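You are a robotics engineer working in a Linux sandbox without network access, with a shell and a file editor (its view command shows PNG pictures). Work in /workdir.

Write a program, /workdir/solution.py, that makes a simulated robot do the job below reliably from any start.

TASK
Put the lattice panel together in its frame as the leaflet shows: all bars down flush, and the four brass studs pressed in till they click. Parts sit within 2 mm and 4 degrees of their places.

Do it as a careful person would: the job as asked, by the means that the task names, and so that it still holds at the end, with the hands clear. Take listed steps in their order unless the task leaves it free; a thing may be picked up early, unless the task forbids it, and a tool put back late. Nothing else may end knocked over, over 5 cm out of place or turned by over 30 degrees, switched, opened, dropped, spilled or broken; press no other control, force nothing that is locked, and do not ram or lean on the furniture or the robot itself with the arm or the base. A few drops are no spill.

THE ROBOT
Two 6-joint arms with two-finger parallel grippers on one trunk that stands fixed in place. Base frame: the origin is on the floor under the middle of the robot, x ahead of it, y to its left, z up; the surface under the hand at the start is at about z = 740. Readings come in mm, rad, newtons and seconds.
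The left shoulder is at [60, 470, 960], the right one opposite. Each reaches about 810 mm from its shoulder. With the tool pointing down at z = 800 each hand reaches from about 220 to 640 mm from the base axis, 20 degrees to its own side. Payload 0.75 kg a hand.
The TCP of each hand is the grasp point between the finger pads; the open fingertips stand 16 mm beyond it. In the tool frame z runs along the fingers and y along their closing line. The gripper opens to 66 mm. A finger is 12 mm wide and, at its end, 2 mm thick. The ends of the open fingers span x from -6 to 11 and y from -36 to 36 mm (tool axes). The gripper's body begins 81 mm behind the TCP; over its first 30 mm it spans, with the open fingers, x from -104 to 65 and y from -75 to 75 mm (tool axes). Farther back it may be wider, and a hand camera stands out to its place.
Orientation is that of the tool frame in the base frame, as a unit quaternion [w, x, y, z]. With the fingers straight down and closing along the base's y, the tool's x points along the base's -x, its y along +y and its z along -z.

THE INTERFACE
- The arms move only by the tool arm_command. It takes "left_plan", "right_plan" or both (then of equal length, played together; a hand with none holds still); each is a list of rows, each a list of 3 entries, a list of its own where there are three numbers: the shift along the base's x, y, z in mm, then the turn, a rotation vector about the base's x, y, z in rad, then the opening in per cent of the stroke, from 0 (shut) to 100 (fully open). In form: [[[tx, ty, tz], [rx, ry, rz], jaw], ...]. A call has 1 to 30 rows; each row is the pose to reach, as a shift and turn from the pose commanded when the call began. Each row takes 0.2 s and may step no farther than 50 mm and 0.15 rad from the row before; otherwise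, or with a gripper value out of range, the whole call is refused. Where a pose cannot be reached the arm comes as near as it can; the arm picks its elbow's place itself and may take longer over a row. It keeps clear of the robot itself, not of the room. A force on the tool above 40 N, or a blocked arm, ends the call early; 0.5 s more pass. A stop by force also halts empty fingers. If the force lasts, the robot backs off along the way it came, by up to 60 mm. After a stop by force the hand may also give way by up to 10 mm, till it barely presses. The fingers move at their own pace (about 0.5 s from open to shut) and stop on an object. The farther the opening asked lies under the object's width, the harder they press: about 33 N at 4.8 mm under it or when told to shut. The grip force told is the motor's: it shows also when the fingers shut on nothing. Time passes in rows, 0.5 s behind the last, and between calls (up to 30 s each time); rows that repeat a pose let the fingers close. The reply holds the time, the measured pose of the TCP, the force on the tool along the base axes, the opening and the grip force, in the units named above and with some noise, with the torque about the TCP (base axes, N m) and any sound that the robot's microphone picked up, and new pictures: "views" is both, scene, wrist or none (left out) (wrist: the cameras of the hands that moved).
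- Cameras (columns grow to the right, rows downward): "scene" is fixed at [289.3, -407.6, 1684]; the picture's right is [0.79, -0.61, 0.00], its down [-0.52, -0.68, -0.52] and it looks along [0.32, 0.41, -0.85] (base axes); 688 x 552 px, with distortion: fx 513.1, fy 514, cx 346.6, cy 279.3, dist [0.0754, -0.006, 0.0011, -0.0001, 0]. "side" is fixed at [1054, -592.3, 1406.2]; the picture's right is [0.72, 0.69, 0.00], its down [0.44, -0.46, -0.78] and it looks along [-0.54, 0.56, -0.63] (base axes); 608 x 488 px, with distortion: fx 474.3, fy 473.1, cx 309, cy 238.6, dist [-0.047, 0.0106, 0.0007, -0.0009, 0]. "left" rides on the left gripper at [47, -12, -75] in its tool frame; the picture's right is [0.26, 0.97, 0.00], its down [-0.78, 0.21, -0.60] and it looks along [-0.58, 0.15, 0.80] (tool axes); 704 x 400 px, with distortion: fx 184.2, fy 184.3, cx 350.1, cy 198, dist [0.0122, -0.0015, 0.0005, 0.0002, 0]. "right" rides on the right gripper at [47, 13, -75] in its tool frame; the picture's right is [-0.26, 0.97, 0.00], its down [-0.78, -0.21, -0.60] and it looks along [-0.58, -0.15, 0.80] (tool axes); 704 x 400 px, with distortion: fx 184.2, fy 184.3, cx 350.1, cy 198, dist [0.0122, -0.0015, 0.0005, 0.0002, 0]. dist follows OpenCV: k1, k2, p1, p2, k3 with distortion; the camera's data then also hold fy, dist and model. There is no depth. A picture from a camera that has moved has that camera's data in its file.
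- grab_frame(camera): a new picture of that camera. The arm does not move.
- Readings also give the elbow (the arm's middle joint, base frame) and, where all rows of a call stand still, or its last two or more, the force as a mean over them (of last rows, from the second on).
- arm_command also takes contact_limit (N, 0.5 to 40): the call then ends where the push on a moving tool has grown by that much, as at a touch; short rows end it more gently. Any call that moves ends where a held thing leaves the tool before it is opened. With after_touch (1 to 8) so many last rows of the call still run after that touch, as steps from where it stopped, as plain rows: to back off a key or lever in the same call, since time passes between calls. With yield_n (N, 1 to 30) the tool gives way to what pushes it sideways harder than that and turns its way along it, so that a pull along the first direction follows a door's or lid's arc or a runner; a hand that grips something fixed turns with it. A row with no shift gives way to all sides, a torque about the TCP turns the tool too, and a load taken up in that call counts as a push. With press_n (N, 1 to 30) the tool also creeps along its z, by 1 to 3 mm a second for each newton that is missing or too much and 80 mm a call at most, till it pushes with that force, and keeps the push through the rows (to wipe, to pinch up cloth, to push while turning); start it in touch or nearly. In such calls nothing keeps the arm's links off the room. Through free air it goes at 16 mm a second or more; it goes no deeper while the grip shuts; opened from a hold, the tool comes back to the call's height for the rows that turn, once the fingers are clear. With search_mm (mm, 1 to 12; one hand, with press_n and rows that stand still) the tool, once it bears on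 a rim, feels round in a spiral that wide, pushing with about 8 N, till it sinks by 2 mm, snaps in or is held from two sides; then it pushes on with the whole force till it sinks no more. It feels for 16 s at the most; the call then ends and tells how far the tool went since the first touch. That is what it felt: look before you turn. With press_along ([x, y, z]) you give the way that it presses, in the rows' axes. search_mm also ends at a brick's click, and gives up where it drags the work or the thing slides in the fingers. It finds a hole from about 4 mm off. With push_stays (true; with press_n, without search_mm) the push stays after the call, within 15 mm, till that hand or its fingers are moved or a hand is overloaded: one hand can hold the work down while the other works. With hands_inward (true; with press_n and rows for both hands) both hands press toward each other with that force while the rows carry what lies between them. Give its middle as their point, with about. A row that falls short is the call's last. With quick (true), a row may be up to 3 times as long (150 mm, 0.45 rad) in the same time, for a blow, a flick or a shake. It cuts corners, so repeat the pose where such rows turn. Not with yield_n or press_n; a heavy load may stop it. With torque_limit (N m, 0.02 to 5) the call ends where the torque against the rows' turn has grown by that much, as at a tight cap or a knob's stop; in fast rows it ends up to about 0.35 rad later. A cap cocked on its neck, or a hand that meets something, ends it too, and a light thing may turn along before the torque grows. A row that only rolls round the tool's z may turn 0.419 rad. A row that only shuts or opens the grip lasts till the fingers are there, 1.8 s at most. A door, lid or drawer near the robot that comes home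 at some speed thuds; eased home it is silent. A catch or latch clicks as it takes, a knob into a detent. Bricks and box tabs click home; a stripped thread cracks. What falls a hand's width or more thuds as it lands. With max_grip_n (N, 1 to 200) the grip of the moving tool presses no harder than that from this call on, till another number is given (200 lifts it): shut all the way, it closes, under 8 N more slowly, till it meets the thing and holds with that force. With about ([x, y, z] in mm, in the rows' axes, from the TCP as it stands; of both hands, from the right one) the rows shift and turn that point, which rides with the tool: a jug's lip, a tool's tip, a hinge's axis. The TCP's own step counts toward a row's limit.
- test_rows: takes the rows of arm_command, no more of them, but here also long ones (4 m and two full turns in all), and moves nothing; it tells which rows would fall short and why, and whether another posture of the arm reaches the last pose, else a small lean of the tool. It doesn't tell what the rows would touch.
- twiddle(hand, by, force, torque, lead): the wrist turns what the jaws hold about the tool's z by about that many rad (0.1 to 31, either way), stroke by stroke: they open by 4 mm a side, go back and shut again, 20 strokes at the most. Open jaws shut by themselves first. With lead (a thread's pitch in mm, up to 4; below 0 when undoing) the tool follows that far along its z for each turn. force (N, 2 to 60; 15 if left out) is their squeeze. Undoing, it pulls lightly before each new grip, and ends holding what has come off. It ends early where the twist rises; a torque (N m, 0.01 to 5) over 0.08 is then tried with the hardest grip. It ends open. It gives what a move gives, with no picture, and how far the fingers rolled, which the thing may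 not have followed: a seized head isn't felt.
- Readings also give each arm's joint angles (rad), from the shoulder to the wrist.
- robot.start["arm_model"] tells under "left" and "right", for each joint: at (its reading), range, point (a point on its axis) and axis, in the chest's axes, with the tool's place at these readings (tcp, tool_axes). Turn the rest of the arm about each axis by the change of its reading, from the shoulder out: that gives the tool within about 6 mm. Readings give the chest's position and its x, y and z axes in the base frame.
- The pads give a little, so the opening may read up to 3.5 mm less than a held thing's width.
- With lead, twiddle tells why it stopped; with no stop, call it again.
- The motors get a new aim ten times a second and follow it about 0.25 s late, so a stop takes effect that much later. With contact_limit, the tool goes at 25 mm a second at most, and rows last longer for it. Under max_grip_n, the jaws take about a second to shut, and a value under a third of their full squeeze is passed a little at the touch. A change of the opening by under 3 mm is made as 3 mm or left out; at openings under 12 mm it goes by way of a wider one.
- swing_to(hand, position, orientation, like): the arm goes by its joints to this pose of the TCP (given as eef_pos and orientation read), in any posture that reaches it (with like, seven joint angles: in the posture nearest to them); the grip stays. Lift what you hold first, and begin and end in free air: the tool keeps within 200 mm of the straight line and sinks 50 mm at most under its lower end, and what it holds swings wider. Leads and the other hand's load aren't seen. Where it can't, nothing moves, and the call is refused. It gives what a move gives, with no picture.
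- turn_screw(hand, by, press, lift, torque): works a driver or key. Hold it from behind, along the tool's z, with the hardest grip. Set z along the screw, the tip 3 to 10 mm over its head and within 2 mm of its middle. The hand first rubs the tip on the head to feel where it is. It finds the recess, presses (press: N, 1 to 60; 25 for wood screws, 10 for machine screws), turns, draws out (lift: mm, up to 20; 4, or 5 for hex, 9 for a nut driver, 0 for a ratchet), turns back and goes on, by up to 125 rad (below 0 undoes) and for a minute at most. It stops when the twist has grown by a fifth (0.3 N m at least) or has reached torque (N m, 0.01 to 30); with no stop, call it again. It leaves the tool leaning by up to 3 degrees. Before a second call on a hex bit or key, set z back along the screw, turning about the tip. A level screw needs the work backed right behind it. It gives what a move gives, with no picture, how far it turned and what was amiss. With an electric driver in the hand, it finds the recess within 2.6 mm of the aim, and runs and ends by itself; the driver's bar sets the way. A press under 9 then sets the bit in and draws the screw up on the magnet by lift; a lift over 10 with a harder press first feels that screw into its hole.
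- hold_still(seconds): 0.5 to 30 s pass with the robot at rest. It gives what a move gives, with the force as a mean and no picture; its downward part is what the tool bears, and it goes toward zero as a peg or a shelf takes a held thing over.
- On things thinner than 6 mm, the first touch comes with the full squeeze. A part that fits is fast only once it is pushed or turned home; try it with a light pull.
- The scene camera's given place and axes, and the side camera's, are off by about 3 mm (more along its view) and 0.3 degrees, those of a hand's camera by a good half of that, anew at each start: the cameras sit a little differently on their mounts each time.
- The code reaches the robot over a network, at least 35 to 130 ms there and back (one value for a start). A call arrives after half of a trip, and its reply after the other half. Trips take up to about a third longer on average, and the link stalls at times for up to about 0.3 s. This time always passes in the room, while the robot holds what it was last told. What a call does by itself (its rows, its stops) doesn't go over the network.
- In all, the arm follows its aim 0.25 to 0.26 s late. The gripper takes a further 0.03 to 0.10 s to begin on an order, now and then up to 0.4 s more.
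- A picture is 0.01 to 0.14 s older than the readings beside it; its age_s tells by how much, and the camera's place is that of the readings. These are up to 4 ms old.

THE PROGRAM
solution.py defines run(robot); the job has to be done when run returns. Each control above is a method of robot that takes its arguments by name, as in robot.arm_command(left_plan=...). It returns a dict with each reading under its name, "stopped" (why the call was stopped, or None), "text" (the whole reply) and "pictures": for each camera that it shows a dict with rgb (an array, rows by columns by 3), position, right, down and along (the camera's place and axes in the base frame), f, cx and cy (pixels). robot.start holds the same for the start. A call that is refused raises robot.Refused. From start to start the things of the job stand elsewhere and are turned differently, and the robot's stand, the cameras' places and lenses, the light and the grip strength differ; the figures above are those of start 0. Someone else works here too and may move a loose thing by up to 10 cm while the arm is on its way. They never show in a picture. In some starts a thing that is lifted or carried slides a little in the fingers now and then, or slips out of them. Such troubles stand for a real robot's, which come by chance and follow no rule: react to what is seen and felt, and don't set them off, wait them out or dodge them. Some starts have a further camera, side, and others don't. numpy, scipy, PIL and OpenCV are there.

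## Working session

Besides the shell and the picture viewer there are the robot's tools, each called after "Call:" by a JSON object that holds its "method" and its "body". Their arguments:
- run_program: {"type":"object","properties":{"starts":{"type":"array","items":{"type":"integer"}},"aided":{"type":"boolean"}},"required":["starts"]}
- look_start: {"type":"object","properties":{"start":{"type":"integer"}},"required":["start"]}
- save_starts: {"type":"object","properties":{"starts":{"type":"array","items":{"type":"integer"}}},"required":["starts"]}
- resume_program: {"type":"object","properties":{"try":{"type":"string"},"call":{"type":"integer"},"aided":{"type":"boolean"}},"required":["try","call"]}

Start 0 reads:
t: 0.0
left_eef_pos: [317.6, 157.2, 1068.1]
left_orientation: [-0.006, 0.002, 1.0, 0.008]
left_contact_force: [-0.7, 0.4, -0.2]
left_wrist_torque: [0.05, 0.0, 0.0]
left_opening: 66.0
left_grip_force: 0.0
left_joint angles: [0.881, 0.171, 0.0, 1.325, 0.0, 1.665, 0.878]
left_elbow: [130.1, 385.1, 1245.0]
right_eef_pos: [366.0, -201.1, 1029.3]
right_orientation: [-0.007, -0.003, 1.0, -0.006]
right_contact_force: [0.7, -0.2, 0.3]
right_wrist_torque: [0.03, 0.04, 0.01]
right_opening: 66.0
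right_grip_force: 0.1
right_joint angles: [0.721, 0.178, 0.0, 1.445, 0.002, 1.538, 0.716]
right_elbow: [144.1, -396.1, 1245.0]
chest position: [-0.0, 0.0, 960.0]
chest axes: [[1.0, -0.0002, 0.0], [0.0002, 1.0, 0.0], [0.0, 0.0, 1.0]]
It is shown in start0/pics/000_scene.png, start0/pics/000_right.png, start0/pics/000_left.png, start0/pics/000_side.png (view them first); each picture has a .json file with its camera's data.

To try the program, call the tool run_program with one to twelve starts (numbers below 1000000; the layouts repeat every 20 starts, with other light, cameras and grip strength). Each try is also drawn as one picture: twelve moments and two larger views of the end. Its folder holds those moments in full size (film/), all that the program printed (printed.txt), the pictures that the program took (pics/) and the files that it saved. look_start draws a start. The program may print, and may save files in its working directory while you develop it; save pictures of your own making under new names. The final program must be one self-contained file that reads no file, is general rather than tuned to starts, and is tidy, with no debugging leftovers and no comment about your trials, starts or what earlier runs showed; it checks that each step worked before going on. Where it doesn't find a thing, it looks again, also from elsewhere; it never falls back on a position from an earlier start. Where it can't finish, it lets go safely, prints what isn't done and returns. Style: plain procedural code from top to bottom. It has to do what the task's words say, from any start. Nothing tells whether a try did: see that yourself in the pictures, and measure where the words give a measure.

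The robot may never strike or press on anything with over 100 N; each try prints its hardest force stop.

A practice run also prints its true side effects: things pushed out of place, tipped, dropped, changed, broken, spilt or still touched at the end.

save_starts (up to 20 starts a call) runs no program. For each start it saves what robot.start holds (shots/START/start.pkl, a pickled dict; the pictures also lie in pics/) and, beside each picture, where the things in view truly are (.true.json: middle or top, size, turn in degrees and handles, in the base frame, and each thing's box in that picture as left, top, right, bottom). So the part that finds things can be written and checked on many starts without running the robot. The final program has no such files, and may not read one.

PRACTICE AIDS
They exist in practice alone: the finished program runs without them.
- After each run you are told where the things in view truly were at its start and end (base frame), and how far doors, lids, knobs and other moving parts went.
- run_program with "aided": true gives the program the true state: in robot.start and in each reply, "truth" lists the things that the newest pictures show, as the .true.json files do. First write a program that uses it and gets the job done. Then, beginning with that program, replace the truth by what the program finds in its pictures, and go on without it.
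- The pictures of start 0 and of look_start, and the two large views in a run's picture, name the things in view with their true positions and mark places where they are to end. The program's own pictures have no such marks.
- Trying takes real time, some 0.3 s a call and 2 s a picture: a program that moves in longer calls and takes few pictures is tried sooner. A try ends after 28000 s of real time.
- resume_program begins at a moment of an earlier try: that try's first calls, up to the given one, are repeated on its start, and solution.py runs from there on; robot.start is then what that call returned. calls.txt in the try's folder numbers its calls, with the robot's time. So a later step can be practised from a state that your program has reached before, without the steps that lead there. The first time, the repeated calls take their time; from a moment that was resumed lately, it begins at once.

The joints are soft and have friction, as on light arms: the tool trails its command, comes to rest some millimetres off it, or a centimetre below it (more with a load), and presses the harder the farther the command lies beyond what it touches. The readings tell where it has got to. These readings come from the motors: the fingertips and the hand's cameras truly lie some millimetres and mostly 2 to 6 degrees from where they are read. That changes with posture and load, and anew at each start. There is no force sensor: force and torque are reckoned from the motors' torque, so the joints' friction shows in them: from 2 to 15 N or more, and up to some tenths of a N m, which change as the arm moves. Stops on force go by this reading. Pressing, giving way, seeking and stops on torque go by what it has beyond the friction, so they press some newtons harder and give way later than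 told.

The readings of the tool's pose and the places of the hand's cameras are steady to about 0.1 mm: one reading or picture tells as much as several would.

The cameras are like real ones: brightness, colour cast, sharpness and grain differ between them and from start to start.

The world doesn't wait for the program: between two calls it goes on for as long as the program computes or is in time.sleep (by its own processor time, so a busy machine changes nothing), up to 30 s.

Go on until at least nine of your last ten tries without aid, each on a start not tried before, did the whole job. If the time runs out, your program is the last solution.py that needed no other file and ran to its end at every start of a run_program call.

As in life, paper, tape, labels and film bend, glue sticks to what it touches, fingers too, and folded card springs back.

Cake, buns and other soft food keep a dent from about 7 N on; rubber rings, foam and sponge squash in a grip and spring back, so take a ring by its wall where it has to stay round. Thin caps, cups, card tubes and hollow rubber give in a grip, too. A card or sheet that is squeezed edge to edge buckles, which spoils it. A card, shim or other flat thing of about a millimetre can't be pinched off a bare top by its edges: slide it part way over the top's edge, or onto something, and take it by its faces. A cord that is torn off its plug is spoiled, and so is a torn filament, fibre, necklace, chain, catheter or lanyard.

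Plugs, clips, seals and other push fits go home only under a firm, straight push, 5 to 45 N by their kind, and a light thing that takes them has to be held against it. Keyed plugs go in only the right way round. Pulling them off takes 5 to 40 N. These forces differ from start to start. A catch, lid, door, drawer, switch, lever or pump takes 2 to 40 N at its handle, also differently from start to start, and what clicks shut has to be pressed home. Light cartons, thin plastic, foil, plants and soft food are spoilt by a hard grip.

```bash
cd /workdir; ls -laR . | head -50; for f in start0/pics/*.json; do echo $f; cat $f; echo; done; nproc; free -g; python3 -c "import cv2, scipy, numpy; print(cv2.__version__, scipy.__version__, numpy.__version__)"
```

```text
.:
total 16
drwxr-xr-x  4 agent agent 4096 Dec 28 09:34 .
drwxr-xr-x 22 root  root  4096 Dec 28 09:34 ..
drwxr-xr-x  2 agent agent 4096 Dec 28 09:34 pics
drwxr-xr-x  3 agent agent 4096 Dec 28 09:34 start0

./pics:
total 8
drwxr-xr-x 2 agent agent 4096 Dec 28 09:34 .
drwxr-xr-x 4 agent agent 4096 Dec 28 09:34 ..

./start0:
total 12
drwxr-xr-x 3 agent agent 4096 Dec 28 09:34 .
drwxr-xr-x 4 agent agent 4096 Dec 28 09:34 ..
drwxr-xr-x 2 agent agent 4096 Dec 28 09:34 pics

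./start0/pics:
total 1800
drwxr-xr-x 2 agent agent   4096 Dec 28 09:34 .
drwxr-xr-x 3 agent agent   4096 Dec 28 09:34 ..
-rw-r--r-- 1 agent agent    274 Jan  1  1970 000_left.json
-rw-r--r-- 1 agent agent 362514 Jan  1  1970 000_left.png
-rw-r--r-- 1 agent agent    276 Jan  1  1970 000_right.json
-rw-r--r-- 1 agent agent 383210 Jan  1  1970 000_right.png
-rw-r--r-- 1 agent agent    271 Jan  1  1970 000_scene.json
-rw-r--r-- 1 agent agent 641635 Jan  1  1970 000_scene.png
-rw-r--r-- 1 agent agent    275 Jan  1  1970 000_side.json
-rw-r--r-- 1 agent agent 422122 Jan  1  1970 000_side.png
start0/pics/000_left.json
{"position": [271.1, 143.2, 1142.7], "right": [-0.2527, 0.9674, 0.0178], "down": [0.7835, 0.1938, 0.5905], "along": [0.5678, 0.1632, -0.8069], "f": 184.2, "cx": 350.1, "cy": 198.0, "fy": 184.3, "dist": [0.0122, -0.0015, 0.0005, 0.0002, 0], "model": "radial", "age_s": 0.129}
start0/pics/000_right.json
{"position": [319.3, -187.9, 1105.9], "right": [0.251, 0.9679, -0.0149], "down": [0.7849, -0.1945, 0.5883], "along": [0.5665, -0.1594, -0.8086], "f": 184.2, "cx": 350.1, "cy": 198.0, "fy": 184.3, "dist": [0.0122, -0.0015, 0.0005, 0.0002, 0], "model": "radial", "age_s": 0.112}
start0/pics/000_scene.json
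{"position": [289.3, -407.6, 1684.0], "right": [0.7902, -0.6128, 0.0], "down": [-0.5239, -0.6755, -0.5189], "along": [0.318, 0.41, -0.8548], "f": 513.1, "cx": 346.6, "cy": 279.3, "fy": 514.0, "dist": [0.0754, -0.006, 0.0011, -0.0001, 0], "model": "radial", "age_s": 0.12}
start0/pics/000_side.json
{"position": [1054.0, -592.3, 1406.2], "right": [0.7223, 0.6916, 0.0], "down": [0.4365, -0.4559, -0.7757], "along": [-0.5364, 0.5603, -0.6311], "f": 474.3, "cx": 309.0, "cy": 238.6, "fy": 473.1, "dist": [-0.047, 0.0106, 0.0007, -0.0009, 0], "model": "radial", "age_s": 0.127}
2
               total        used        free      shared  buff/cache   available
Mem:               3           0           3           0           0           3
Swap:              0           0           0
4.12.0 1.16.1 2.3.5
```

View /workdir/start0/pics/000_scene.png

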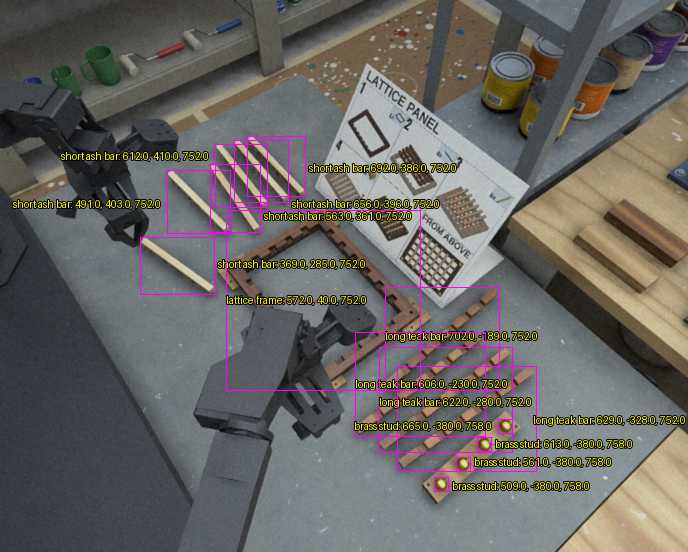

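View /workdir/start0/pics/000_right.png

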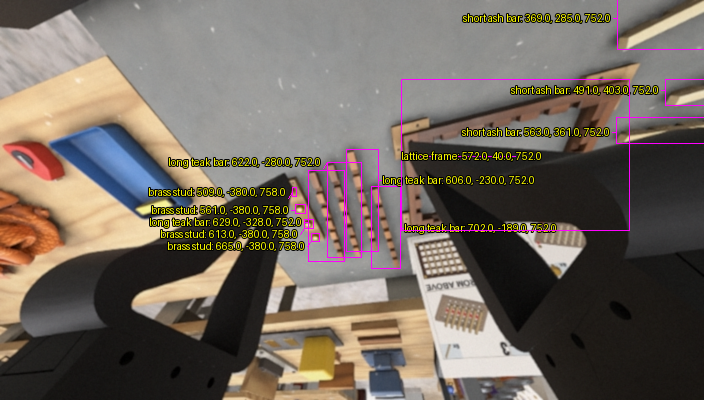

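View /workdir/start0/pics/000_left.png

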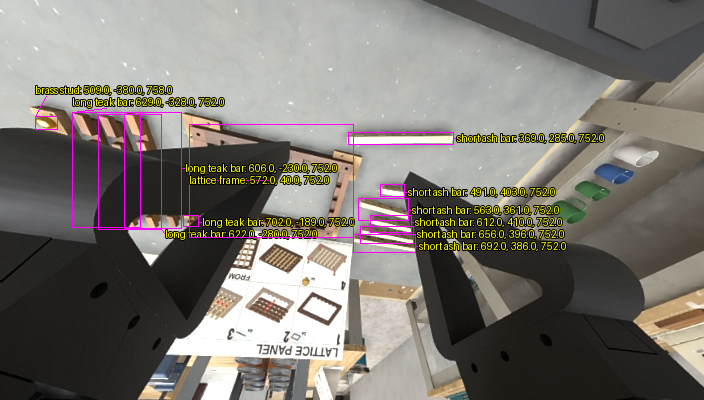

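View /workdir/start0/pics/000_side.png

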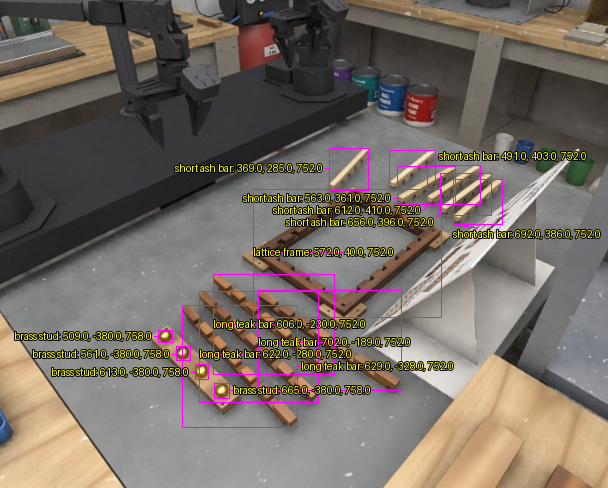

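Call:
{"method": "save_starts", "body": {"starts": [0,1,2,3,4,5,6,7,8,9,10,11,12,13,14,15,16,17,18,19]}}

```text
shots/0: start.pkl, pics/000_scene.true.json, pics/000_right.true.json, pics/000_left.true.json, pics/000_side.true.json
shots/1: start.pkl, pics/000_scene.true.json, pics/000_right.true.json, pics/000_left.true.json, pics/000_side.true.json
shots/2: start.pkl, pics/000_scene.true.json, pics/000_right.true.json, pics/000_left.true.json, pics/000_side.true.json
shots/3: start.pkl, pics/000_scene.true.json, pics/000_right.true.json, pics/000_left.true.json, pics/000_side.true.json
shots/4: start.pkl, pics/000_scene.true.json, pics/000_right.true.json, pics/000_left.true.json, pics/000_side.true.json
shots/5: start.pkl, pics/000_scene.true.json, pics/000_right.true.json, pics/000_left.true.json, pics/000_side.true.json
shots/6: start.pkl, pics/000_scene.true.json, pics/000_right.true.json, pics/000_left.true.json, pics/000_side.true.json
shots/7: start.pkl, pics/000_scene.true.json, pics/000_right.true.json, pics/000_left.true.json, pics/000_side.true.json
shots/8: start.pkl, pics/000_scene.true.json, pics/000_right.true.json, pics/000_left.true.json, pics/000_side.true.json
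shots/9: start.pkl, pics/000_scene.true.json, pics/000_right.true.json, pics/000_left.true.json, pics/000_side.true.json
shots/10: start.pkl, pics/000_scene.true.json, pics/000_right.true.json, pics/000_left.true.json, pics/000_side.true.json
shots/11: start.pkl, pics/000_scene.true.json, pics/000_right.true.json, pics/000_left.true.json, pics/000_side.true.json
shots/12: start.pkl, pics/000_scene.true.json, pics/000_right.true.json, pics/000_left.true.json, pics/000_side.true.json
shots/13: start.pkl, pics/000_scene.true.json, pics/000_right.true.json, pics/000_left.true.json, pics/000_side.true.json
shots/14: start.pkl, pics/000_scene.true.json, pics/000_right.true.json, pics/000_left.true.json, pics/000_side.true.json
shots/15: start.pkl, pics/000_scene.true.json, pics/000_right.true.json, pics/000_left.true.json, pics/000_side.true.json
shots/16: start.pkl, pics/000_scene.true.json, pics/000_right.true.json, pics/000_left.true.json, pics/000_side.true.json
shots/17: start.pkl, pics/000_scene.true.json, pics/000_right.true.json, pics/000_left.true.json, pics/000_side.true.json
shots/18: start.pkl, pics/000_scene.true.json, pics/000_right.true.json, pics/000_left.true.json, pics/000_side.true.json
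shots/19: start.pkl, pics/000_scene.true.json, pics/000_right.true.json, pics/000_left.true.json, pics/000_side.true.json
```

Call:
{"method": "look_start", "body": {"start": 1}}

```text
t: 0.0
left_eef_pos: [333.8, 114.6, 985.6]
left_orientation: [-0.007, 0.002, 1.0, 0.009]
left_contact_force: [-0.2, 0.4, 1.2]
left_wrist_torque: [0.03, -0.04, 0.02]
left_opening: 66.1
left_grip_force: 0.1
left_joint angles: [0.915, 0.337, 0.0, 1.36, 0.0, 1.468, 0.909]
left_elbow: [155.1, 347.0, 1223.0]
right_eef_pos: [362.2, -207.9, 1036.2]
right_orientation: [-0.008, -0.004, 1.0, -0.006]
right_contact_force: [-0.4, 0.1, -0.2]
right_wrist_torque: [-0.02, 0.01, 0.02]
right_opening: 66.1
right_grip_force: 0.1
right_joint angles: [0.714, 0.152, 0.0, 1.457, 0.002, 1.553, 0.705]
right_elbow: [139.0, -402.0, 1248.0]
chest position: [-0.0, -0.1, 960.0]
chest axes: [[1.0, -0.0002, 0.0], [0.0002, 1.0, 0.0], [0.0, 0.0, 1.0]]
pictures: runs/002_start1/pics/000_scene.png, runs/002_start1/pics/000_right.png, runs/002_start1/pics/000_left.png, runs/002_start1/pics/000_side.png
```

```bash
cd /workdir; ls shots/0 shots/0/pics runs/*; cat shots/0/pics/000_scene.true.json; python3 -c "
import pickle
d=pickle.load(open('shots/0/start.pkl','rb'))
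for k,v in d.items():
    if k=='pictures':
        for c,p in v.items(): print(c,{a:(b if a!='rgb' else b.shape) for a,b in p.items()})
    else: print(k,v)
"
```

```text
runs/002_start1:
pics

shots/0:
pics
start.pkl

shots/0/pics:
000_left.json
000_left.png
000_left.true.json
000_right.json
000_right.png
000_right.true.json
000_scene.json
000_scene.png
000_scene.true.json
000_side.json
000_side.png
000_side.true.json
{"time_s": 0.0, "things": [{"name": "long teak bar", "centre": [702.0, -189.0, 752.0], "size": [304.0, 14.0, 24.0], "yaw": 3.0, "tilt": 0, "foot_top_z": [740.0, 764.0], "box": [385, 287, 499, 390]}, {"name": "long teak bar", "centre": [606.0, -230.0, 752.0], "size": [304.0, 14.0, 24.0], "yaw": -1.0, "tilt": 0, "foot_top_z": [740.0, 764.0], "box": [355, 332, 485, 436]}, {"name": "long teak bar", "centre": [622.0, -280.0, 752.0], "size": [304.0, 14.0, 24.0], "yaw": -2.0, "tilt": 0, "foot_top_z": [740.0, 764.0], "box": [379, 347, 512, 452]}, {"name": "long teak bar", "centre": [629.0, -328.0, 752.0], "size": [304.0, 14.0, 24.0], "yaw": -4.0, "tilt": 0, "foot_top_z": [740.0, 764.0], "box": [397, 366, 536, 471]}, {"name": "short ash bar", "centre": [369.0, 285.0, 752.0], "size": [220.0, 14.0, 24.0], "yaw": -75.0, "tilt": 0, "foot_top_z": [740.0, 764.0], "box": [140, 237, 214, 294]}, {"name": "short ash bar", "centre": [491.0, 403.0, 752.0], "size": [220.0, 14.0, 24.0], "yaw": -85.0, "tilt": 0, "foot_top_z": [740.0, 764.0], "box": [167, 170, 230, 233]}, {"name": "short ash bar", "centre": [563.0, 361.0, 752.0], "size": [220.0, 14.0, 24.0], "yaw": -95.0, "tilt": 0, "foot_top_z": [740.0, 764.0], "box": [210, 164, 260, 232]}, {"name": "short ash bar", "centre": [612.0, 410.0, 752.0], "size": [220.0, 14.0, 24.0], "yaw": -93.0, "tilt": 0, "foot_top_z": [740.0, 764.0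], "box": [215, 144, 267, 207]}, {"name": "short ash bar", "centre": [656.0, 396.0, 752.0], "size": [220.0, 14.0, 24.0], "yaw": -91.0, "tilt": 0, "foot_top_z": [740.0, 764.0], "box": [234, 140, 288, 202]}, {"name": "short ash bar", "centre": [692.0, 386.0, 752.0], "size": [220.0, 14.0, 24.0], "yaw": -90.0, "tilt": 0, "foot_top_z": [740.0, 764.0], "box": [247, 136, 305, 196]}, {"name": "brass stud", "centre": [509.0, -380.0, 758.0], "size": [21.0, 21.0, 28.0], "yaw": -90.0, "tilt": 0, "foot_top_z": [744.0, 772.0], "box": [434, 477, 448, 491]}, {"name": "brass stud", "centre": [561.0, -380.0, 758.0], "size": [21.0, 21.0, 28.0], "yaw": -90.0, "tilt": 0, "foot_top_z": [744.0, 772.0], "box": [456, 457, 470, 471]}, {"name": "brass stud", "centre": [613.0, -380.0, 758.0], "size": [21.0, 21.0, 28.0], "yaw": -90.0, "tilt": 0, "foot_top_z": [744.0, 772.0], "box": [477, 437, 491, 451]}, {"name": "brass stud", "centre": [665.0, -380.0, 758.0], "size": [21.0, 21.0, 28.0], "yaw": -90.0, "tilt": 0, "foot_top_z": [744.0, 772.0], "box": [498, 419, 512, 433]}, {"name": "lattice frame", "centre": [572.0, 40.0, 752.0], "size": [332.0, 248.0, 24.0], "yaw": -90.0, "tilt": 0, "foot_top_z": [740.0, 764.0], "box": [226, 210, 420, 390]}]}stopped None
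text t: 0.0
left_eef_pos: [317.6, 157.2, 1068.1]
left_orientation: [-0.006, 0.002, 1.0, 0.008]
left_contact_force: [-0.7, 0.4, -0.2]
left_wrist_torque: [0.05, 0.0, 0.0]
left_opening: 66.0
left_grip_force: 0.0
left_joint angles: [0.881, 0.171, 0.0, 1.325, 0.0, 1.665, 0.878]
left_elbow: [130.1, 385.1, 1245.0]
right_eef_pos: [366.0, -201.1, 1029.3]
right_orientation: [-0.007, -0.003, 1.0, -0.006]
right_contact_force: [0.7, -0.2, 0.3]
right_wrist_torque: [0.03, 0.04, 0.01]
right_opening: 66.0
right_grip_force: 0.1
right_joint angles: [0.721, 0.178, 0.0, 1.445, 0.002, 1.538, 0.716]
right_elbow: [144.1, -396.1, 1245.0]
chest position: [-0.0, 0.0, 960.0]
chest axes: [[1.0, -0.0002, 0.0], [0.0002, 1.0, 0.0], [0.0, 0.0, 1.0]]
t 0.0
left_eef_pos [317.6, 157.2, 1068.1]
left_orientation [-0.006, 0.002, 1.0, 0.008]
left_contact_force [-0.7, 0.4, -0.2]
left_wrist_torque [0.05, 0.0, 0.0]
left_opening 66.0
left_grip_force 0.0
left_joint angles [0.881, 0.171, 0.0, 1.325, 0.0, 1.665, 0.878]
left_elbow [130.1, 385.1, 1245.0]
right_eef_pos [366.0, -201.1, 1029.3]
right_orientation [-0.007, -0.003, 1.0, -0.006]
right_contact_force [0.7, -0.2, 0.3]
right_wrist_torque [0.03, 0.04, 0.01]
right_opening 66.0
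right_grip_force 0.1
right_joint angles [0.721, 0.178, 0.0, 1.445, 0.002, 1.538, 0.716]
right_elbow [144.1, -396.1, 1245.0]
chest position [-0.0, 0.0, 960.0]
chest axes [[1.0, -0.0002, 0.0], [0.0002, 1.0, 0.0], [0.0, 0.0, 1.0]]
scene {'position': array([ 289.3, -407.6, 1684. ]), 'right': array([ 0.7902, -0.6128,  0.    ]), 'down': array([-0.5239, -0.6755, -0.5189]), 'along': array([ 0.318 ,  0.41  , -0.8548]), 'f': 513.1, 'cx': 346.6, 'cy': 279.3, 'fy': 514.0, 'dist': array([ 0.0754, -0.006 ,  0.0011, -0.0001,  0.    ]), 'model': 'radial', 'age_s': 0.12, 'rgb': (552, 688, 3)}
right {'position': array([ 319.3, -187.9, 1105.9]), 'right': array([ 0.251 ,  0.9679, -0.0149]), 'down': array([ 0.7849, -0.1945,  0.5883]), 'along': array([ 0.5665, -0.1594, -0.8086]), 'f': 184.2, 'cx': 350.1, 'cy': 198.0, 'fy': 184.3, 'dist': array([ 0.0122, -0.0015,  0.0005,  0.0002,  0.    ]), 'model': 'radial', 'age_s': 0.112, 'rgb': (400, 704, 3)}
left {'position': array([ 271.1,  143.2, 1142.7]), 'right': array([-0.2527,  0.9674,  0.0178]), 'down': array([0.7835, 0.1938, 0.5905]), 'along': array([ 0.5678,  0.1632, -0.8069]), 'f': 184.2, 'cx': 350.1, 'cy': 198.0, 'fy': 184.3, 'dist': array([ 0.0122, -0.0015,  0.0005,  0.0002,  0.    ]), 'model': 'radial', 'age_s': 0.129, 'rgb': (400, 704, 3)}
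side {'position': array([1054. , -592.3, 1406.2]), 'right': array([0.7223, 0.6916, 0.    ]), 'down': array([ 0.4365, -0.4559, -0.7757]), 'along': array([-0.5364,  0.5603, -0.6311]), 'f': 474.3, 'cx': 309.0, 'cy': 238.6, 'fy': 473.1, 'dist': array([-0.047 ,  0.0106,  0.0007, -0.0009,  0.    ]), 'model': 'radial', 'age_s': 0.127, 'rgb': (488, 608, 3)}
arm_model {'left': {'at': [0.88226, 0.17174, 0.0, 1.32453, 0.00035, 1.66539, 0.87808], 'range': [[-3.05433, 3.05433], [-1.81514, 1.22173], [0.0, 0.0], [0.03491, 3.10669], [-3.05433, 3.05433], [-1.8326, 2.19911], [-3.05433, 3.05433]], 'point': [[60.0, 470.0, -48.0], [60.0, 470.0, 0.0], [60.0, 470.0, 0.0], [129.9, 385.1, 285.4], [256.6, 231.1, 300.3], [320.0, 154.1, 307.7], [318.6, 155.7, 203.0]], 'axis': [[0.0, 0.0, -1.0], [0.7721, 0.6354, 0.0], [0.0, 0.0, 0.0], [0.7721, 0.6354, 0.0], [-0.6337, 0.77, -0.0743], [0.7722, 0.6354, -0.0003], [0.0131, -0.0154, 0.9998]], 'slides': [False, False, False, False, False, False, False], 'tcp': [317.4, 157.2, 108.0], 'tool_axes': [[-0.9999, 0.0033, 0.0123], [0.0035, 0.9999, 0.0154], [-0.0123, 0.0154, -0.9998]]}, 'right': {'at': [0.72082, 0.1775, 0.0, 1.44566, 0.00122, 1.53798, 0.71506], 'range': [[-3.05433, 3.05433], [-1.81514, 1.22173], [0.0, 0.0], [0.03491, 3.10669], [-3.05433, 3.05433], [-1.8326, 2.19911], [-3.05433, 3.05433]], 'point': [[60.0, -470.0, -48.1], [60.0, -470.0, 0.0], [60.0, -470.0, 0.0], [143.8, -396.4, 284.8], [293.9, -264.6, 274.3], [368.9, -198.6, 269.1], [367.3, -199.9, 164.4]], 'axis': [[0.0, 0.0, 1.0], [-0.66, 0.7513, 0.0], [0.0, 0.0, 0.0], [-0.66, 0.7513, 0.0], [0.7503, 0.6591, -0.0523], [-0.6599, 0.7513, 0.0012], [-0.0154, -0.0119, -0.9998]], 'slides': [False, False, False, False, False, False, False], 'tcp': [365.9, -201.0, 69.4], 'tool_axes': [[-0.9999, -0.0048, 0.0147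], [-0.005, 0.9999, -0.0119], [-0.0146, -0.0119, -0.9998]]}}
```

View /workdir/runs/002_start1/pics/000_scene.png

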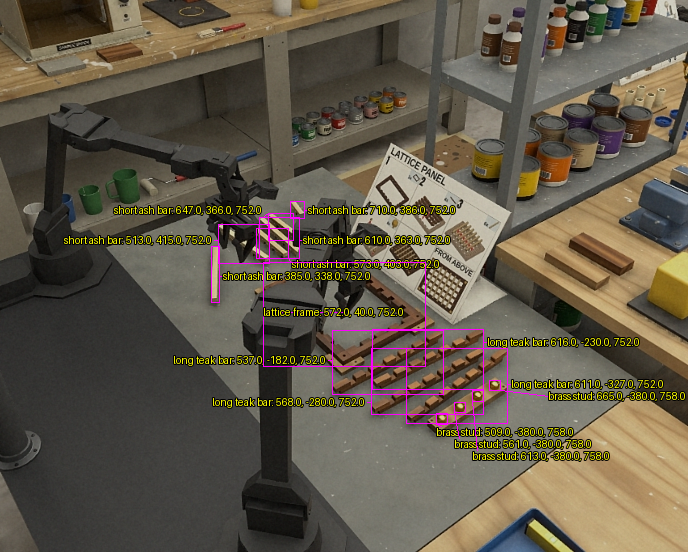

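```bash
cd /workdir; cat > summ.py <<'E'
import json,glob,pickle
for s in range(20):
    th={}
    for f in glob.glob(f'shots/{s}/pics/*.true.json'):
        for t in json.load(open(f))['things']:
            th[(t['name'],tuple(t['centre']))]=t
    d=pickle.load(open(f'shots/{s}/start.pkl','rb'))
    print('==',s,list(d['pictures']),'scene',d['pictures']['scene']['position'],d['pictures']['scene']['f'],d['pictures']['scene']['rgb'].shape,'wf',d['pictures']['left']['f'],d['pictures']['left']['rgb'].shape, d['chest position'], d['arm_model']['left']['point'][1])
    names=sorted({k[0] for k in th})
    for n in names:
        L=[t for k,t in sorted(th.items()) if k[0]==n]
        print('  ',n,L[0]['size'],L[0]['centre'][2],' '.join('(%d,%d,%d%s)'%(t['centre'][0],t['centre'][1],t['yaw'],'' if t['tilt']==0 else ' T%d'%t['tilt']) for t in L))
E
python3 summ.py
python3 -c "
import pickle,cv2
d=pickle.load(open('shots/0/start.pkl','rb'))
im=d['pictures']['scene']['rgb'][50:330,290:550,::-1]
cv2.imwrite('pics/a.png',cv2.resize(im,None,fx=4,fy=4,interpolation=cv2.INTER_CUBIC))
"
```

```text
== 0 ['scene', 'right', 'left', 'side'] scene [ 289.3 -407.6 1684. ] 513.1 (552, 688, 3) wf 184.2 (400, 704, 3) [-0.0, 0.0, 960.0] [60.0, 470.0, 0.0]
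   brass stud [21.0, 21.0, 28.0] 758.0 (509,-380,-90) (561,-380,-90) (613,-380,-90) (665,-380,-90)
   lattice frame [332.0, 248.0, 24.0] 752.0 (572,40,-90)
   long teak bar [304.0, 14.0, 24.0] 752.0 (606,-230,-1) (622,-280,-2) (629,-328,-4) (702,-189,3)
   short ash bar [220.0, 14.0, 24.0] 752.0 (369,285,-75) (491,403,-85) (563,361,-95) (612,410,-93) (656,396,-91) (692,386,-90)
== 1 ['scene', 'right', 'left', 'side'] scene [ -268.7 -1061.1  1927.2] 732.0 (552, 688, 3) wf 184.2 (400, 704, 3) [-0.0, -0.1, 960.0] [60.0, 470.0, 0.0]
   brass stud [21.0, 21.0, 28.0] 758.0 (509,-380,-90) (561,-380,-90) (613,-380,-90) (665,-380,-90)
   lattice frame [332.0, 248.0, 24.0] 752.0 (572,40,-90)
   long teak bar [304.0, 14.0, 24.0] 752.0 (537,-182,-2) (568,-280,-3) (611,-327,3) (616,-230,-4)
   short ash bar [220.0, 14.0, 24.0] 752.0 (385,338,-121) (513,415,-84) (573,403,-89) (610,363,-91) (647,366,-88) (710,386,-103)
== 2 ['scene', 'right', 'left', 'side'] scene [ 192.7 -194.1 1985. ] 711.7 (552, 688, 3) wf 184.2 (400, 704, 3) [0.0, -0.1, 960.0] [60.0, 470.0, 0.0]
   brass stud [21.0, 21.0, 28.0] 758.0 (509,-380,-90) (561,-380,-90) (613,-380,-90) (665,-380,-90)
   long teak bar [304.0, 14.0, 24.0] 752.0 (550,-237,0) (605,-189,-1) (612,-274,0) (629,-329,-2)
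   pocket level [100.0, 18.0, 32.0] 760.0 (467,-700,-87)
   short ash bar [220.0, 14.0, 24.0] 752.0 (437,404,-115) (523,422,-94) (564,364,-90) (606,379,-97) (664,355,-87) (702,376,-89)
   tool tray [130.0, 200.0, 35.0] 757.0 (395,-700,-90)
== 3 ['scene', 'right', 'left', 'side'] scene [  99.6 -557.8 1976.5] 732.0 (552, 688, 3) wf 184.2 (400, 704, 3) [0.0, 0.2, 960.1] [60.0, 470.0, 0.0]
   brass stud [21.0, 21.0, 28.0] 758.0 (509,-380,-90) (561,-380,-90) (613,-380,-90) (665,-380,-90)
   lattice frame [332.0, 248.0, 24.0] 752.0 (572,40,-90)
   long teak bar [304.0, 14.0, 24.0] 752.0 (585,-221,1) (586,-265,0) (604,-181,-3) (620,-320,3)
   short ash bar [220.0, 14.0, 24.0] 752.0 (448,380,-77) (533,420,-89) (576,347,-91) (612,369,-90) (649,353,-93) (702,376,-89)
== 4 ['scene', 'right', 'left', 'side'] scene [ 145.6 -596.5 1970.9] 696.9 (552, 688, 3) wf 184.2 (400, 704, 3) [0.0, -0.2, 960.0] [60.0, 470.0, 0.0]
   brass stud [21.0, 21.0, 28.0] 758.0 (509,-380,-90) (561,-380,-90) (613,-380,-90) (665,-380,-90)
   lattice frame [332.0, 248.0, 24.0] 752.0 (572,40,-90)
   long teak bar [304.0, 14.0, 24.0] 752.0 (582,-228,0) (595,-322,-2) (611,-187,2) (624,-277,-1)
   short ash bar [220.0, 14.0, 24.0] 752.0 (427,373,-80) (491,385,-91) (554,401,-82) (619,363,-91) (656,364,-91) (726,386,-81)
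== 5 ['scene', 'right', 'left', 'side'] scene [ 122.1 -328.4 1692.2] 570.3 (552, 688, 3) wf 184.2 (400, 704, 3) [0.0, -0.0, 959.9] [60.0, 470.0, 0.0]
   brass stud [21.0, 21.0, 28.0] 758.0 (509,-380,-90) (561,-380,-90) (613,-380,-90) (665,-380,-90)
   lattice frame [332.0, 248.0, 24.0] 752.0 (572,40,-90)
   long teak bar [304.0, 14.0, 24.0] 752.0 (477,-272,-4) (577,-180,1) (591,-223,-1) (648,-321,2)
   short ash bar [220.0, 14.0, 24.0] 752.0 (363,344,-65) (488,355,-97) (546,381,-95) (623,415,-89) (656,364,-91) (709,424,-89)
== 6 ['scene', 'right', 'left', 'side'] scene [ 103.4 -769.6 1808.4] 732.0 (552, 688, 3) wf 184.2 (400, 704, 3) [0.0, 0.1, 959.9] [60.0, 470.0, 0.0]
   brass stud [21.0, 21.0, 28.0] 758.0 (509,-380,-90) (561,-380,-90) (613,-380,-90) (665,-380,-90)
   lattice frame [332.0, 248.0, 24.0] 752.0 (572,40,-90)
   long teak bar [304.0, 14.0, 24.0] 752.0 (568,-308,-1) (598,-269,0) (632,-231,1) (674,-183,-5)
   short ash bar [220.0, 14.0, 24.0] 752.0 (370,310,-112) (477,351,-84) (539,332,-96) (589,398,-87) (645,354,-89) (686,354,-85)
== 7 ['scene', 'right', 'left', 'side'] scene [ 105.5 -649.9 1917.3] 713.3 (552, 688, 3) wf 184.2 (400, 704, 3) [0.0, 0.1, 960.0] [60.0, 470.0, 0.0]
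   brass stud [21.0, 21.0, 28.0] 758.0 (509,-380,-90) (561,-380,-90) (613,-380,-90) (665,-380,-90)
   lattice frame [332.0, 248.0, 24.0] 752.0 (572,40,-90)
   long teak bar [304.0, 14.0, 24.0] 752.0 (603,-325,-3) (605,-237,2) (625,-278,3) (638,-182,0)
   short ash bar [220.0, 14.0, 24.0] 752.0 (368,316,-91) (483,405,-81) (576,371,-91) (615,356,-86) (659,387,-90) (701,405,-92)
== 8 ['scene', 'right', 'left', 'side'] scene [ -20.1 -660.1 1717.5] 713.3 (552, 688, 3) wf 184.2 (400, 704, 3) [-0.1, 0.1, 960.0] [60.0, 470.0, 0.0]
   brass stud [21.0, 21.0, 28.0] 758.0 (509,-380,-90) (561,-380,-90) (613,-380,-90) (665,-380,-90)
   long teak bar [304.0, 14.0, 24.0] 752.0 (564,-332,-1) (587,-278,2) (590,-231,0) (597,-187,-1)
   pocket level [100.0, 18.0, 32.0] 760.0 (467,-700,-87)
   short ash bar [220.0, 14.0, 24.0] 752.0 (388,359,-105) (482,397,-82) (551,391,-78) (620,382,-92) (665,367,-90) (703,367,-92)
   tool tray [130.0, 200.0, 35.0] 757.0 (395,-700,-90)
== 9 ['scene', 'right', 'left', 'side'] scene [ 267.5 -475.9 1671.2] 500.6 (552, 688, 3) wf 184.2 (400, 704, 3) [0.1, -0.0, 960.0] [60.0, 470.0, 0.0]
   brass stud [21.0, 21.0, 28.0] 758.0 (509,-380,-90) (561,-380,-90) (613,-380,-90) (665,-380,-90)
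   lattice frame [332.0, 248.0, 24.0] 752.0 (572,40,-90)
   long teak bar [304.0, 14.0, 24.0] 752.0 (575,-276,1) (611,-232,2) (617,-322,-4) (619,-172,2)
   short ash bar [220.0, 14.0, 24.0] 752.0 (354,349,-73) (474,406,-105) (557,334,-97) (613,360,-90) (647,371,-91) (696,430,-89)
== 10 ['scene', 'right', 'left', 'side'] scene [ 175.2 -820.4 1716.6] 669.0 (552, 688, 3) wf 184.2 (400, 704, 3) [0.1, 0.0, 959.9] [60.0, 470.0, 0.0]
   brass stud [21.0, 21.0, 28.0] 758.0 (509,-380,-90) (561,-380,-90) (613,-380,-90) (665,-380,-90)
   long teak bar [304.0, 14.0, 24.0] 752.0 (482,-328,-3) (578,-183,3) (592,-278,-2) (596,-234,-2)
   pocket level [100.0, 18.0, 32.0] 760.0 (467,-700,-87)
   short ash bar [220.0, 14.0, 24.0] 752.0 (380,331,-102) (482,418,-74) (567,373,-91) (608,361,-96) (667,373,-88) (740,397,-96)
   tool tray [130.0, 200.0, 35.0] 757.0 (395,-700,-90)
== 11 ['scene', 'right', 'left', 'side'] scene [ 152.8 -121.6 2164.1] 732.0 (552, 688, 3) wf 184.2 (400, 704, 3) [0.0, 0.0, 960.2] [60.0, 470.0, 0.0]
   brass stud [21.0, 21.0, 28.0] 758.0 (509,-380,-90) (561,-380,-90) (613,-380,-90) (665,-380,-90)
   lattice frame [332.0, 248.0, 24.0] 752.0 (572,40,-90)
   long teak bar [304.0, 14.0, 24.0] 752.0 (502,-326,2) (588,-236,-3) (612,-274,0) (624,-188,-3)
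   short ash bar [220.0, 14.0, 24.0] 752.0 (378,309,-114) (491,340,-74) (575,343,-89) (613,363,-88) (650,349,-91) (709,385,-80)
== 12 ['scene', 'right', 'left', 'side'] scene [ 273.  -423.  1710.8] 512.7 (552, 688, 3) wf 184.2 (400, 704, 3) [0.0, -0.0, 959.8] [60.0, 470.0, 0.0]
   brass stud [21.0, 21.0, 28.0] 758.0 (509,-380,-90) (561,-380,-90) (613,-380,-90) (665,-380,-90)
   lattice frame [332.0, 248.0, 24.0] 752.0 (572,40,-90)
   long teak bar [304.0, 14.0, 24.0] 752.0 (590,-217,2) (593,-321,-1) (597,-175,3) (603,-277,3)
   short ash bar [220.0, 14.0, 24.0] 752.0 (441,394,-93) (500,379,-83) (569,339,-85) (610,376,-89) (659,357,-94) (706,419,-93)
== 13 ['scene', 'right', 'left', 'side'] scene [ 299.6 -729.5 1404.8] 552.4 (552, 688, 3) wf 184.2 (400, 704, 3) [-0.2, 0.1, 960.0] [60.0, 470.0, 0.0]
   brass stud [21.0, 21.0, 28.0] 758.0 (509,-380,-90) (561,-380,-90) (613,-380,-90) (665,-380,-90)
   lattice frame [332.0, 248.0, 24.0] 752.0 (572,40,-90)
   long teak bar [304.0, 14.0, 24.0] 752.0 (558,-326,-5) (582,-233,-3) (604,-277,1) (613,-179,0)
   short ash bar [220.0, 14.0, 24.0] 752.0 (449,370,-87) (513,331,-84) (565,400,-88) (616,356,-92) (660,354,-89) (701,399,-91)
== 14 ['scene', 'right', 'left', 'side'] scene [ -11.8 -608.8 1765. ] 711.8 (552, 688, 3) wf 184.2 (400, 704, 3) [0.2, 0.0, 960.1] [60.0, 470.0, 0.0]
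   brass stud [21.0, 21.0, 28.0] 758.0 (509,-380,-90) (561,-380,-90) (613,-380,-90) (665,-380,-90)
   long teak bar [304.0, 14.0, 24.0] 752.0 (558,-176,4) (594,-329,-1) (610,-279,-1) (635,-238,-1)
   pocket level [100.0, 18.0, 32.0] 760.0 (467,-700,-87)
   short ash bar [220.0, 14.0, 24.0] 752.0 (348,281,-128) (466,352,-82) (542,413,-84) (599,422,-83) (660,374,-94) (723,389,-77)
   tool tray [130.0, 200.0, 35.0] 757.0 (395,-700,-90)
== 15 ['scene', 'right', 'left', 'side'] scene [  83.7 -593.2 1928.7] 713.2 (552, 688, 3) wf 184.2 (400, 704, 3) [-0.0, -0.1, 959.9] [60.0, 470.0, 0.0]
   brass stud [21.0, 21.0, 28.0] 758.0 (509,-380,-90) (561,-380,-90) (613,-380,-90) (665,-380,-90)
   lattice frame [332.0, 248.0, 24.0] 752.0 (572,40,-90)
   long teak bar [304.0, 14.0, 24.0] 752.0 (589,-235,-2) (598,-328,2) (612,-274,0) (679,-187,-3)
   short ash bar [220.0, 14.0, 24.0] 752.0 (382,284,-81) (521,402,-97) (571,374,-93) (613,365,-86) (658,374,-89) (711,399,-90)
== 16 ['scene', 'right', 'left', 'side'] scene [ 267.  -516.  1673.2] 501.6 (552, 688, 3) wf 184.2 (400, 704, 3) [-0.0, 0.0, 960.0] [60.0, 470.0, 0.0]
   brass stud [21.0, 21.0, 28.0] 758.0 (509,-380,-90) (561,-380,-90) (613,-380,-90) (665,-380,-90)
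   lattice frame [332.0, 248.0, 24.0] 752.0 (572,40,-90)
   long teak bar [304.0, 14.0, 24.0] 752.0 (523,-215,1) (593,-278,-3) (612,-325,3) (635,-175,3)
   short ash bar [220.0, 14.0, 24.0] 752.0 (435,372,-89) (521,426,-93) (564,343,-90) (612,359,-92) (660,391,-85) (702,385,-88)
== 17 ['scene', 'right', 'left', 'side'] scene [ 231.7 -653.1 1450.1] 536.9 (552, 688, 3) wf 184.2 (400, 704, 3) [0.0, 0.1, 960.0] [60.0, 470.0, 0.0]
   brass stud [21.0, 21.0, 28.0] 758.0 (509,-380,-90) (561,-380,-90) (613,-380,-90) (665,-380,-90)
   lattice frame [332.0, 248.0, 24.0] 752.0 (572,40,-90)
   long teak bar [304.0, 14.0, 24.0] 752.0 (520,-221,-3) (569,-316,3) (575,-266,-1) (612,-182,1)
   short ash bar [220.0, 14.0, 24.0] 752.0 (394,284,-102) (506,419,-92) (559,368,-90) (601,343,-94) (668,376,-92) (762,394,-109)
== 18 ['scene', 'right', 'left', 'side'] scene [ 331.7 -528.2 1633.4] 489.9 (552, 688, 3) wf 184.2 (400, 704, 3) [0.2, -0.1, 960.1] [60.0, 470.0, 0.0]
   brass stud [21.0, 21.0, 28.0] 758.0 (509,-380,-90) (561,-380,-90) (613,-380,-90) (665,-380,-90)
   lattice frame [332.0, 248.0, 24.0] 752.0 (572,40,-90)
   long teak bar [304.0, 14.0, 24.0] 752.0 (588,-228,-3) (591,-269,-2) (594,-326,-5) (613,-182,-1)
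   short ash bar [220.0, 14.0, 24.0] 752.0 (381,286,-92) (474,357,-97) (534,382,-82) (592,338,-96) (638,369,-92) (737,386,-61)
== 19 ['scene', 'right', 'left', 'side'] scene [  31.3 -601.2 1791.2] 705.9 (552, 688, 3) wf 184.2 (400, 704, 3) [-0.0, -0.1, 960.0] [60.0, 470.0, 0.0]
   brass stud [21.0, 21.0, 28.0] 758.0 (509,-380,-90) (561,-380,-90) (613,-380,-90) (665,-380,-90)
   long teak bar [304.0, 14.0, 24.0] 752.0 (583,-320,-4) (600,-273,1) (609,-239,-1) (685,-189,-1)
   pocket level [100.0, 18.0, 32.0] 760.0 (467,-700,-87)
   short ash bar [220.0, 14.0, 24.0] 752.0 (362,331,-112) (458,388,-87) (541,359,-70) (614,388,-89) (654,360,-93) (706,373,-92)
   tool tray [130.0, 200.0, 35.0] 757.0 (395,-700,-90)
```

View /workdir/pics/a.png

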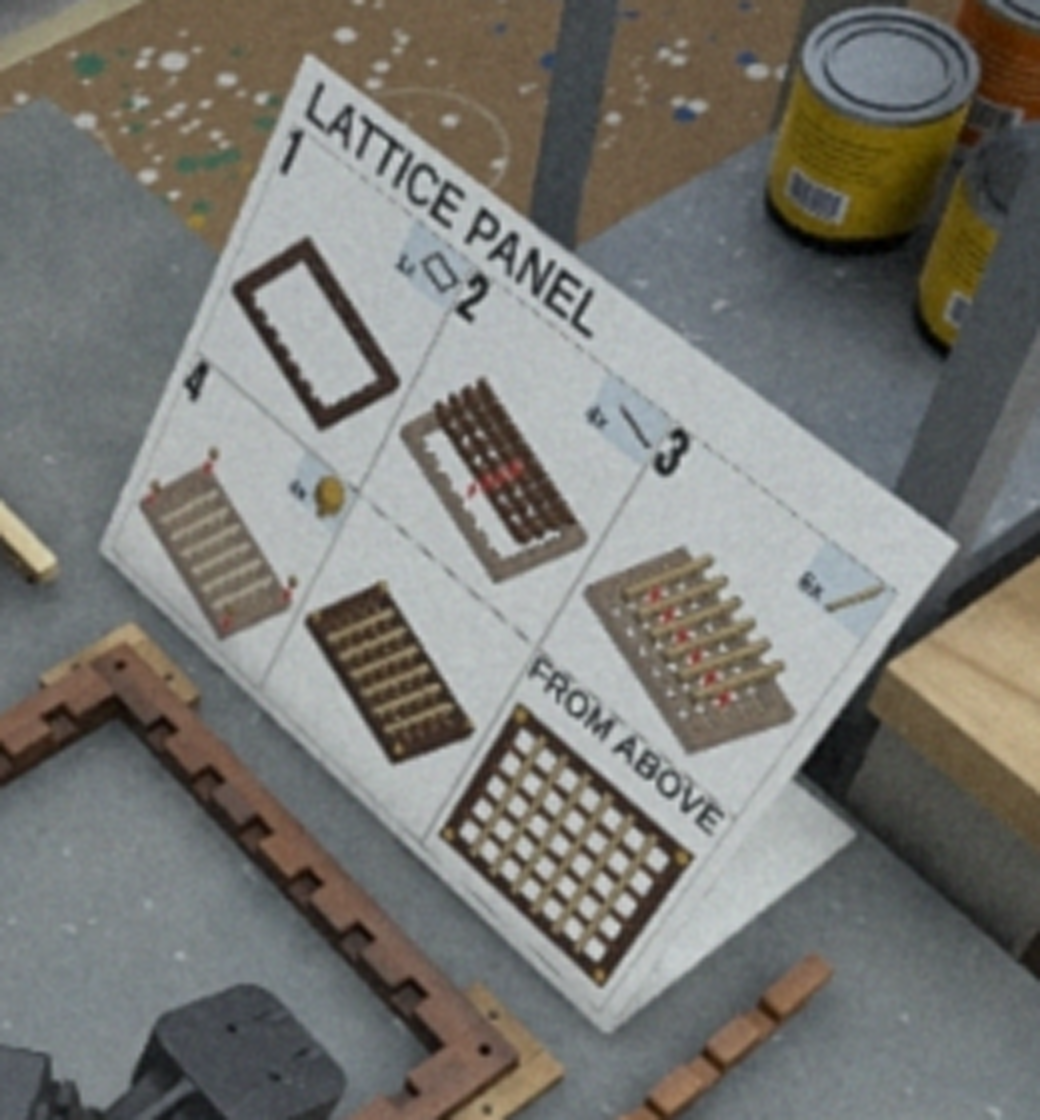

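```bash
cd /workdir; python3 -c "
import pickle,cv2
d=pickle.load(open('shots/0/start.pkl','rb'))
im=d['pictures']['side']['rgb'][130:440,130:530,::-1]
cv2.imwrite('pics/a.png',cv2.resize(im,None,fx=3.5,fy=3.5,interpolation=cv2.INTER_CUBIC))
d=pickle.load(open('shots/13/start.pkl','rb'))
im=d['pictures']['scene']['rgb'][:,:,::-1]
cv2.imwrite('pics/b.png',cv2.resize(im,None,fx=2,fy=2,interpolation=cv2.INTER_CUBIC))
import numpy as np
ims=[]
for s in range(20):
    d=pickle.load(open(f'shots/{s}/start.pkl','rb'))
    ims.append(cv2.resize(d['pictures']['scene']['rgb'][:,:,::-1],None,fx=.5,fy=.5,interpolation=cv2.INTER_AREA))
cv2.imwrite('pics/c.png',np.vstack([np.hstack(ims[i*5:i*5+5]) for i in range(4)]))
"
```

```text
(no output)
```

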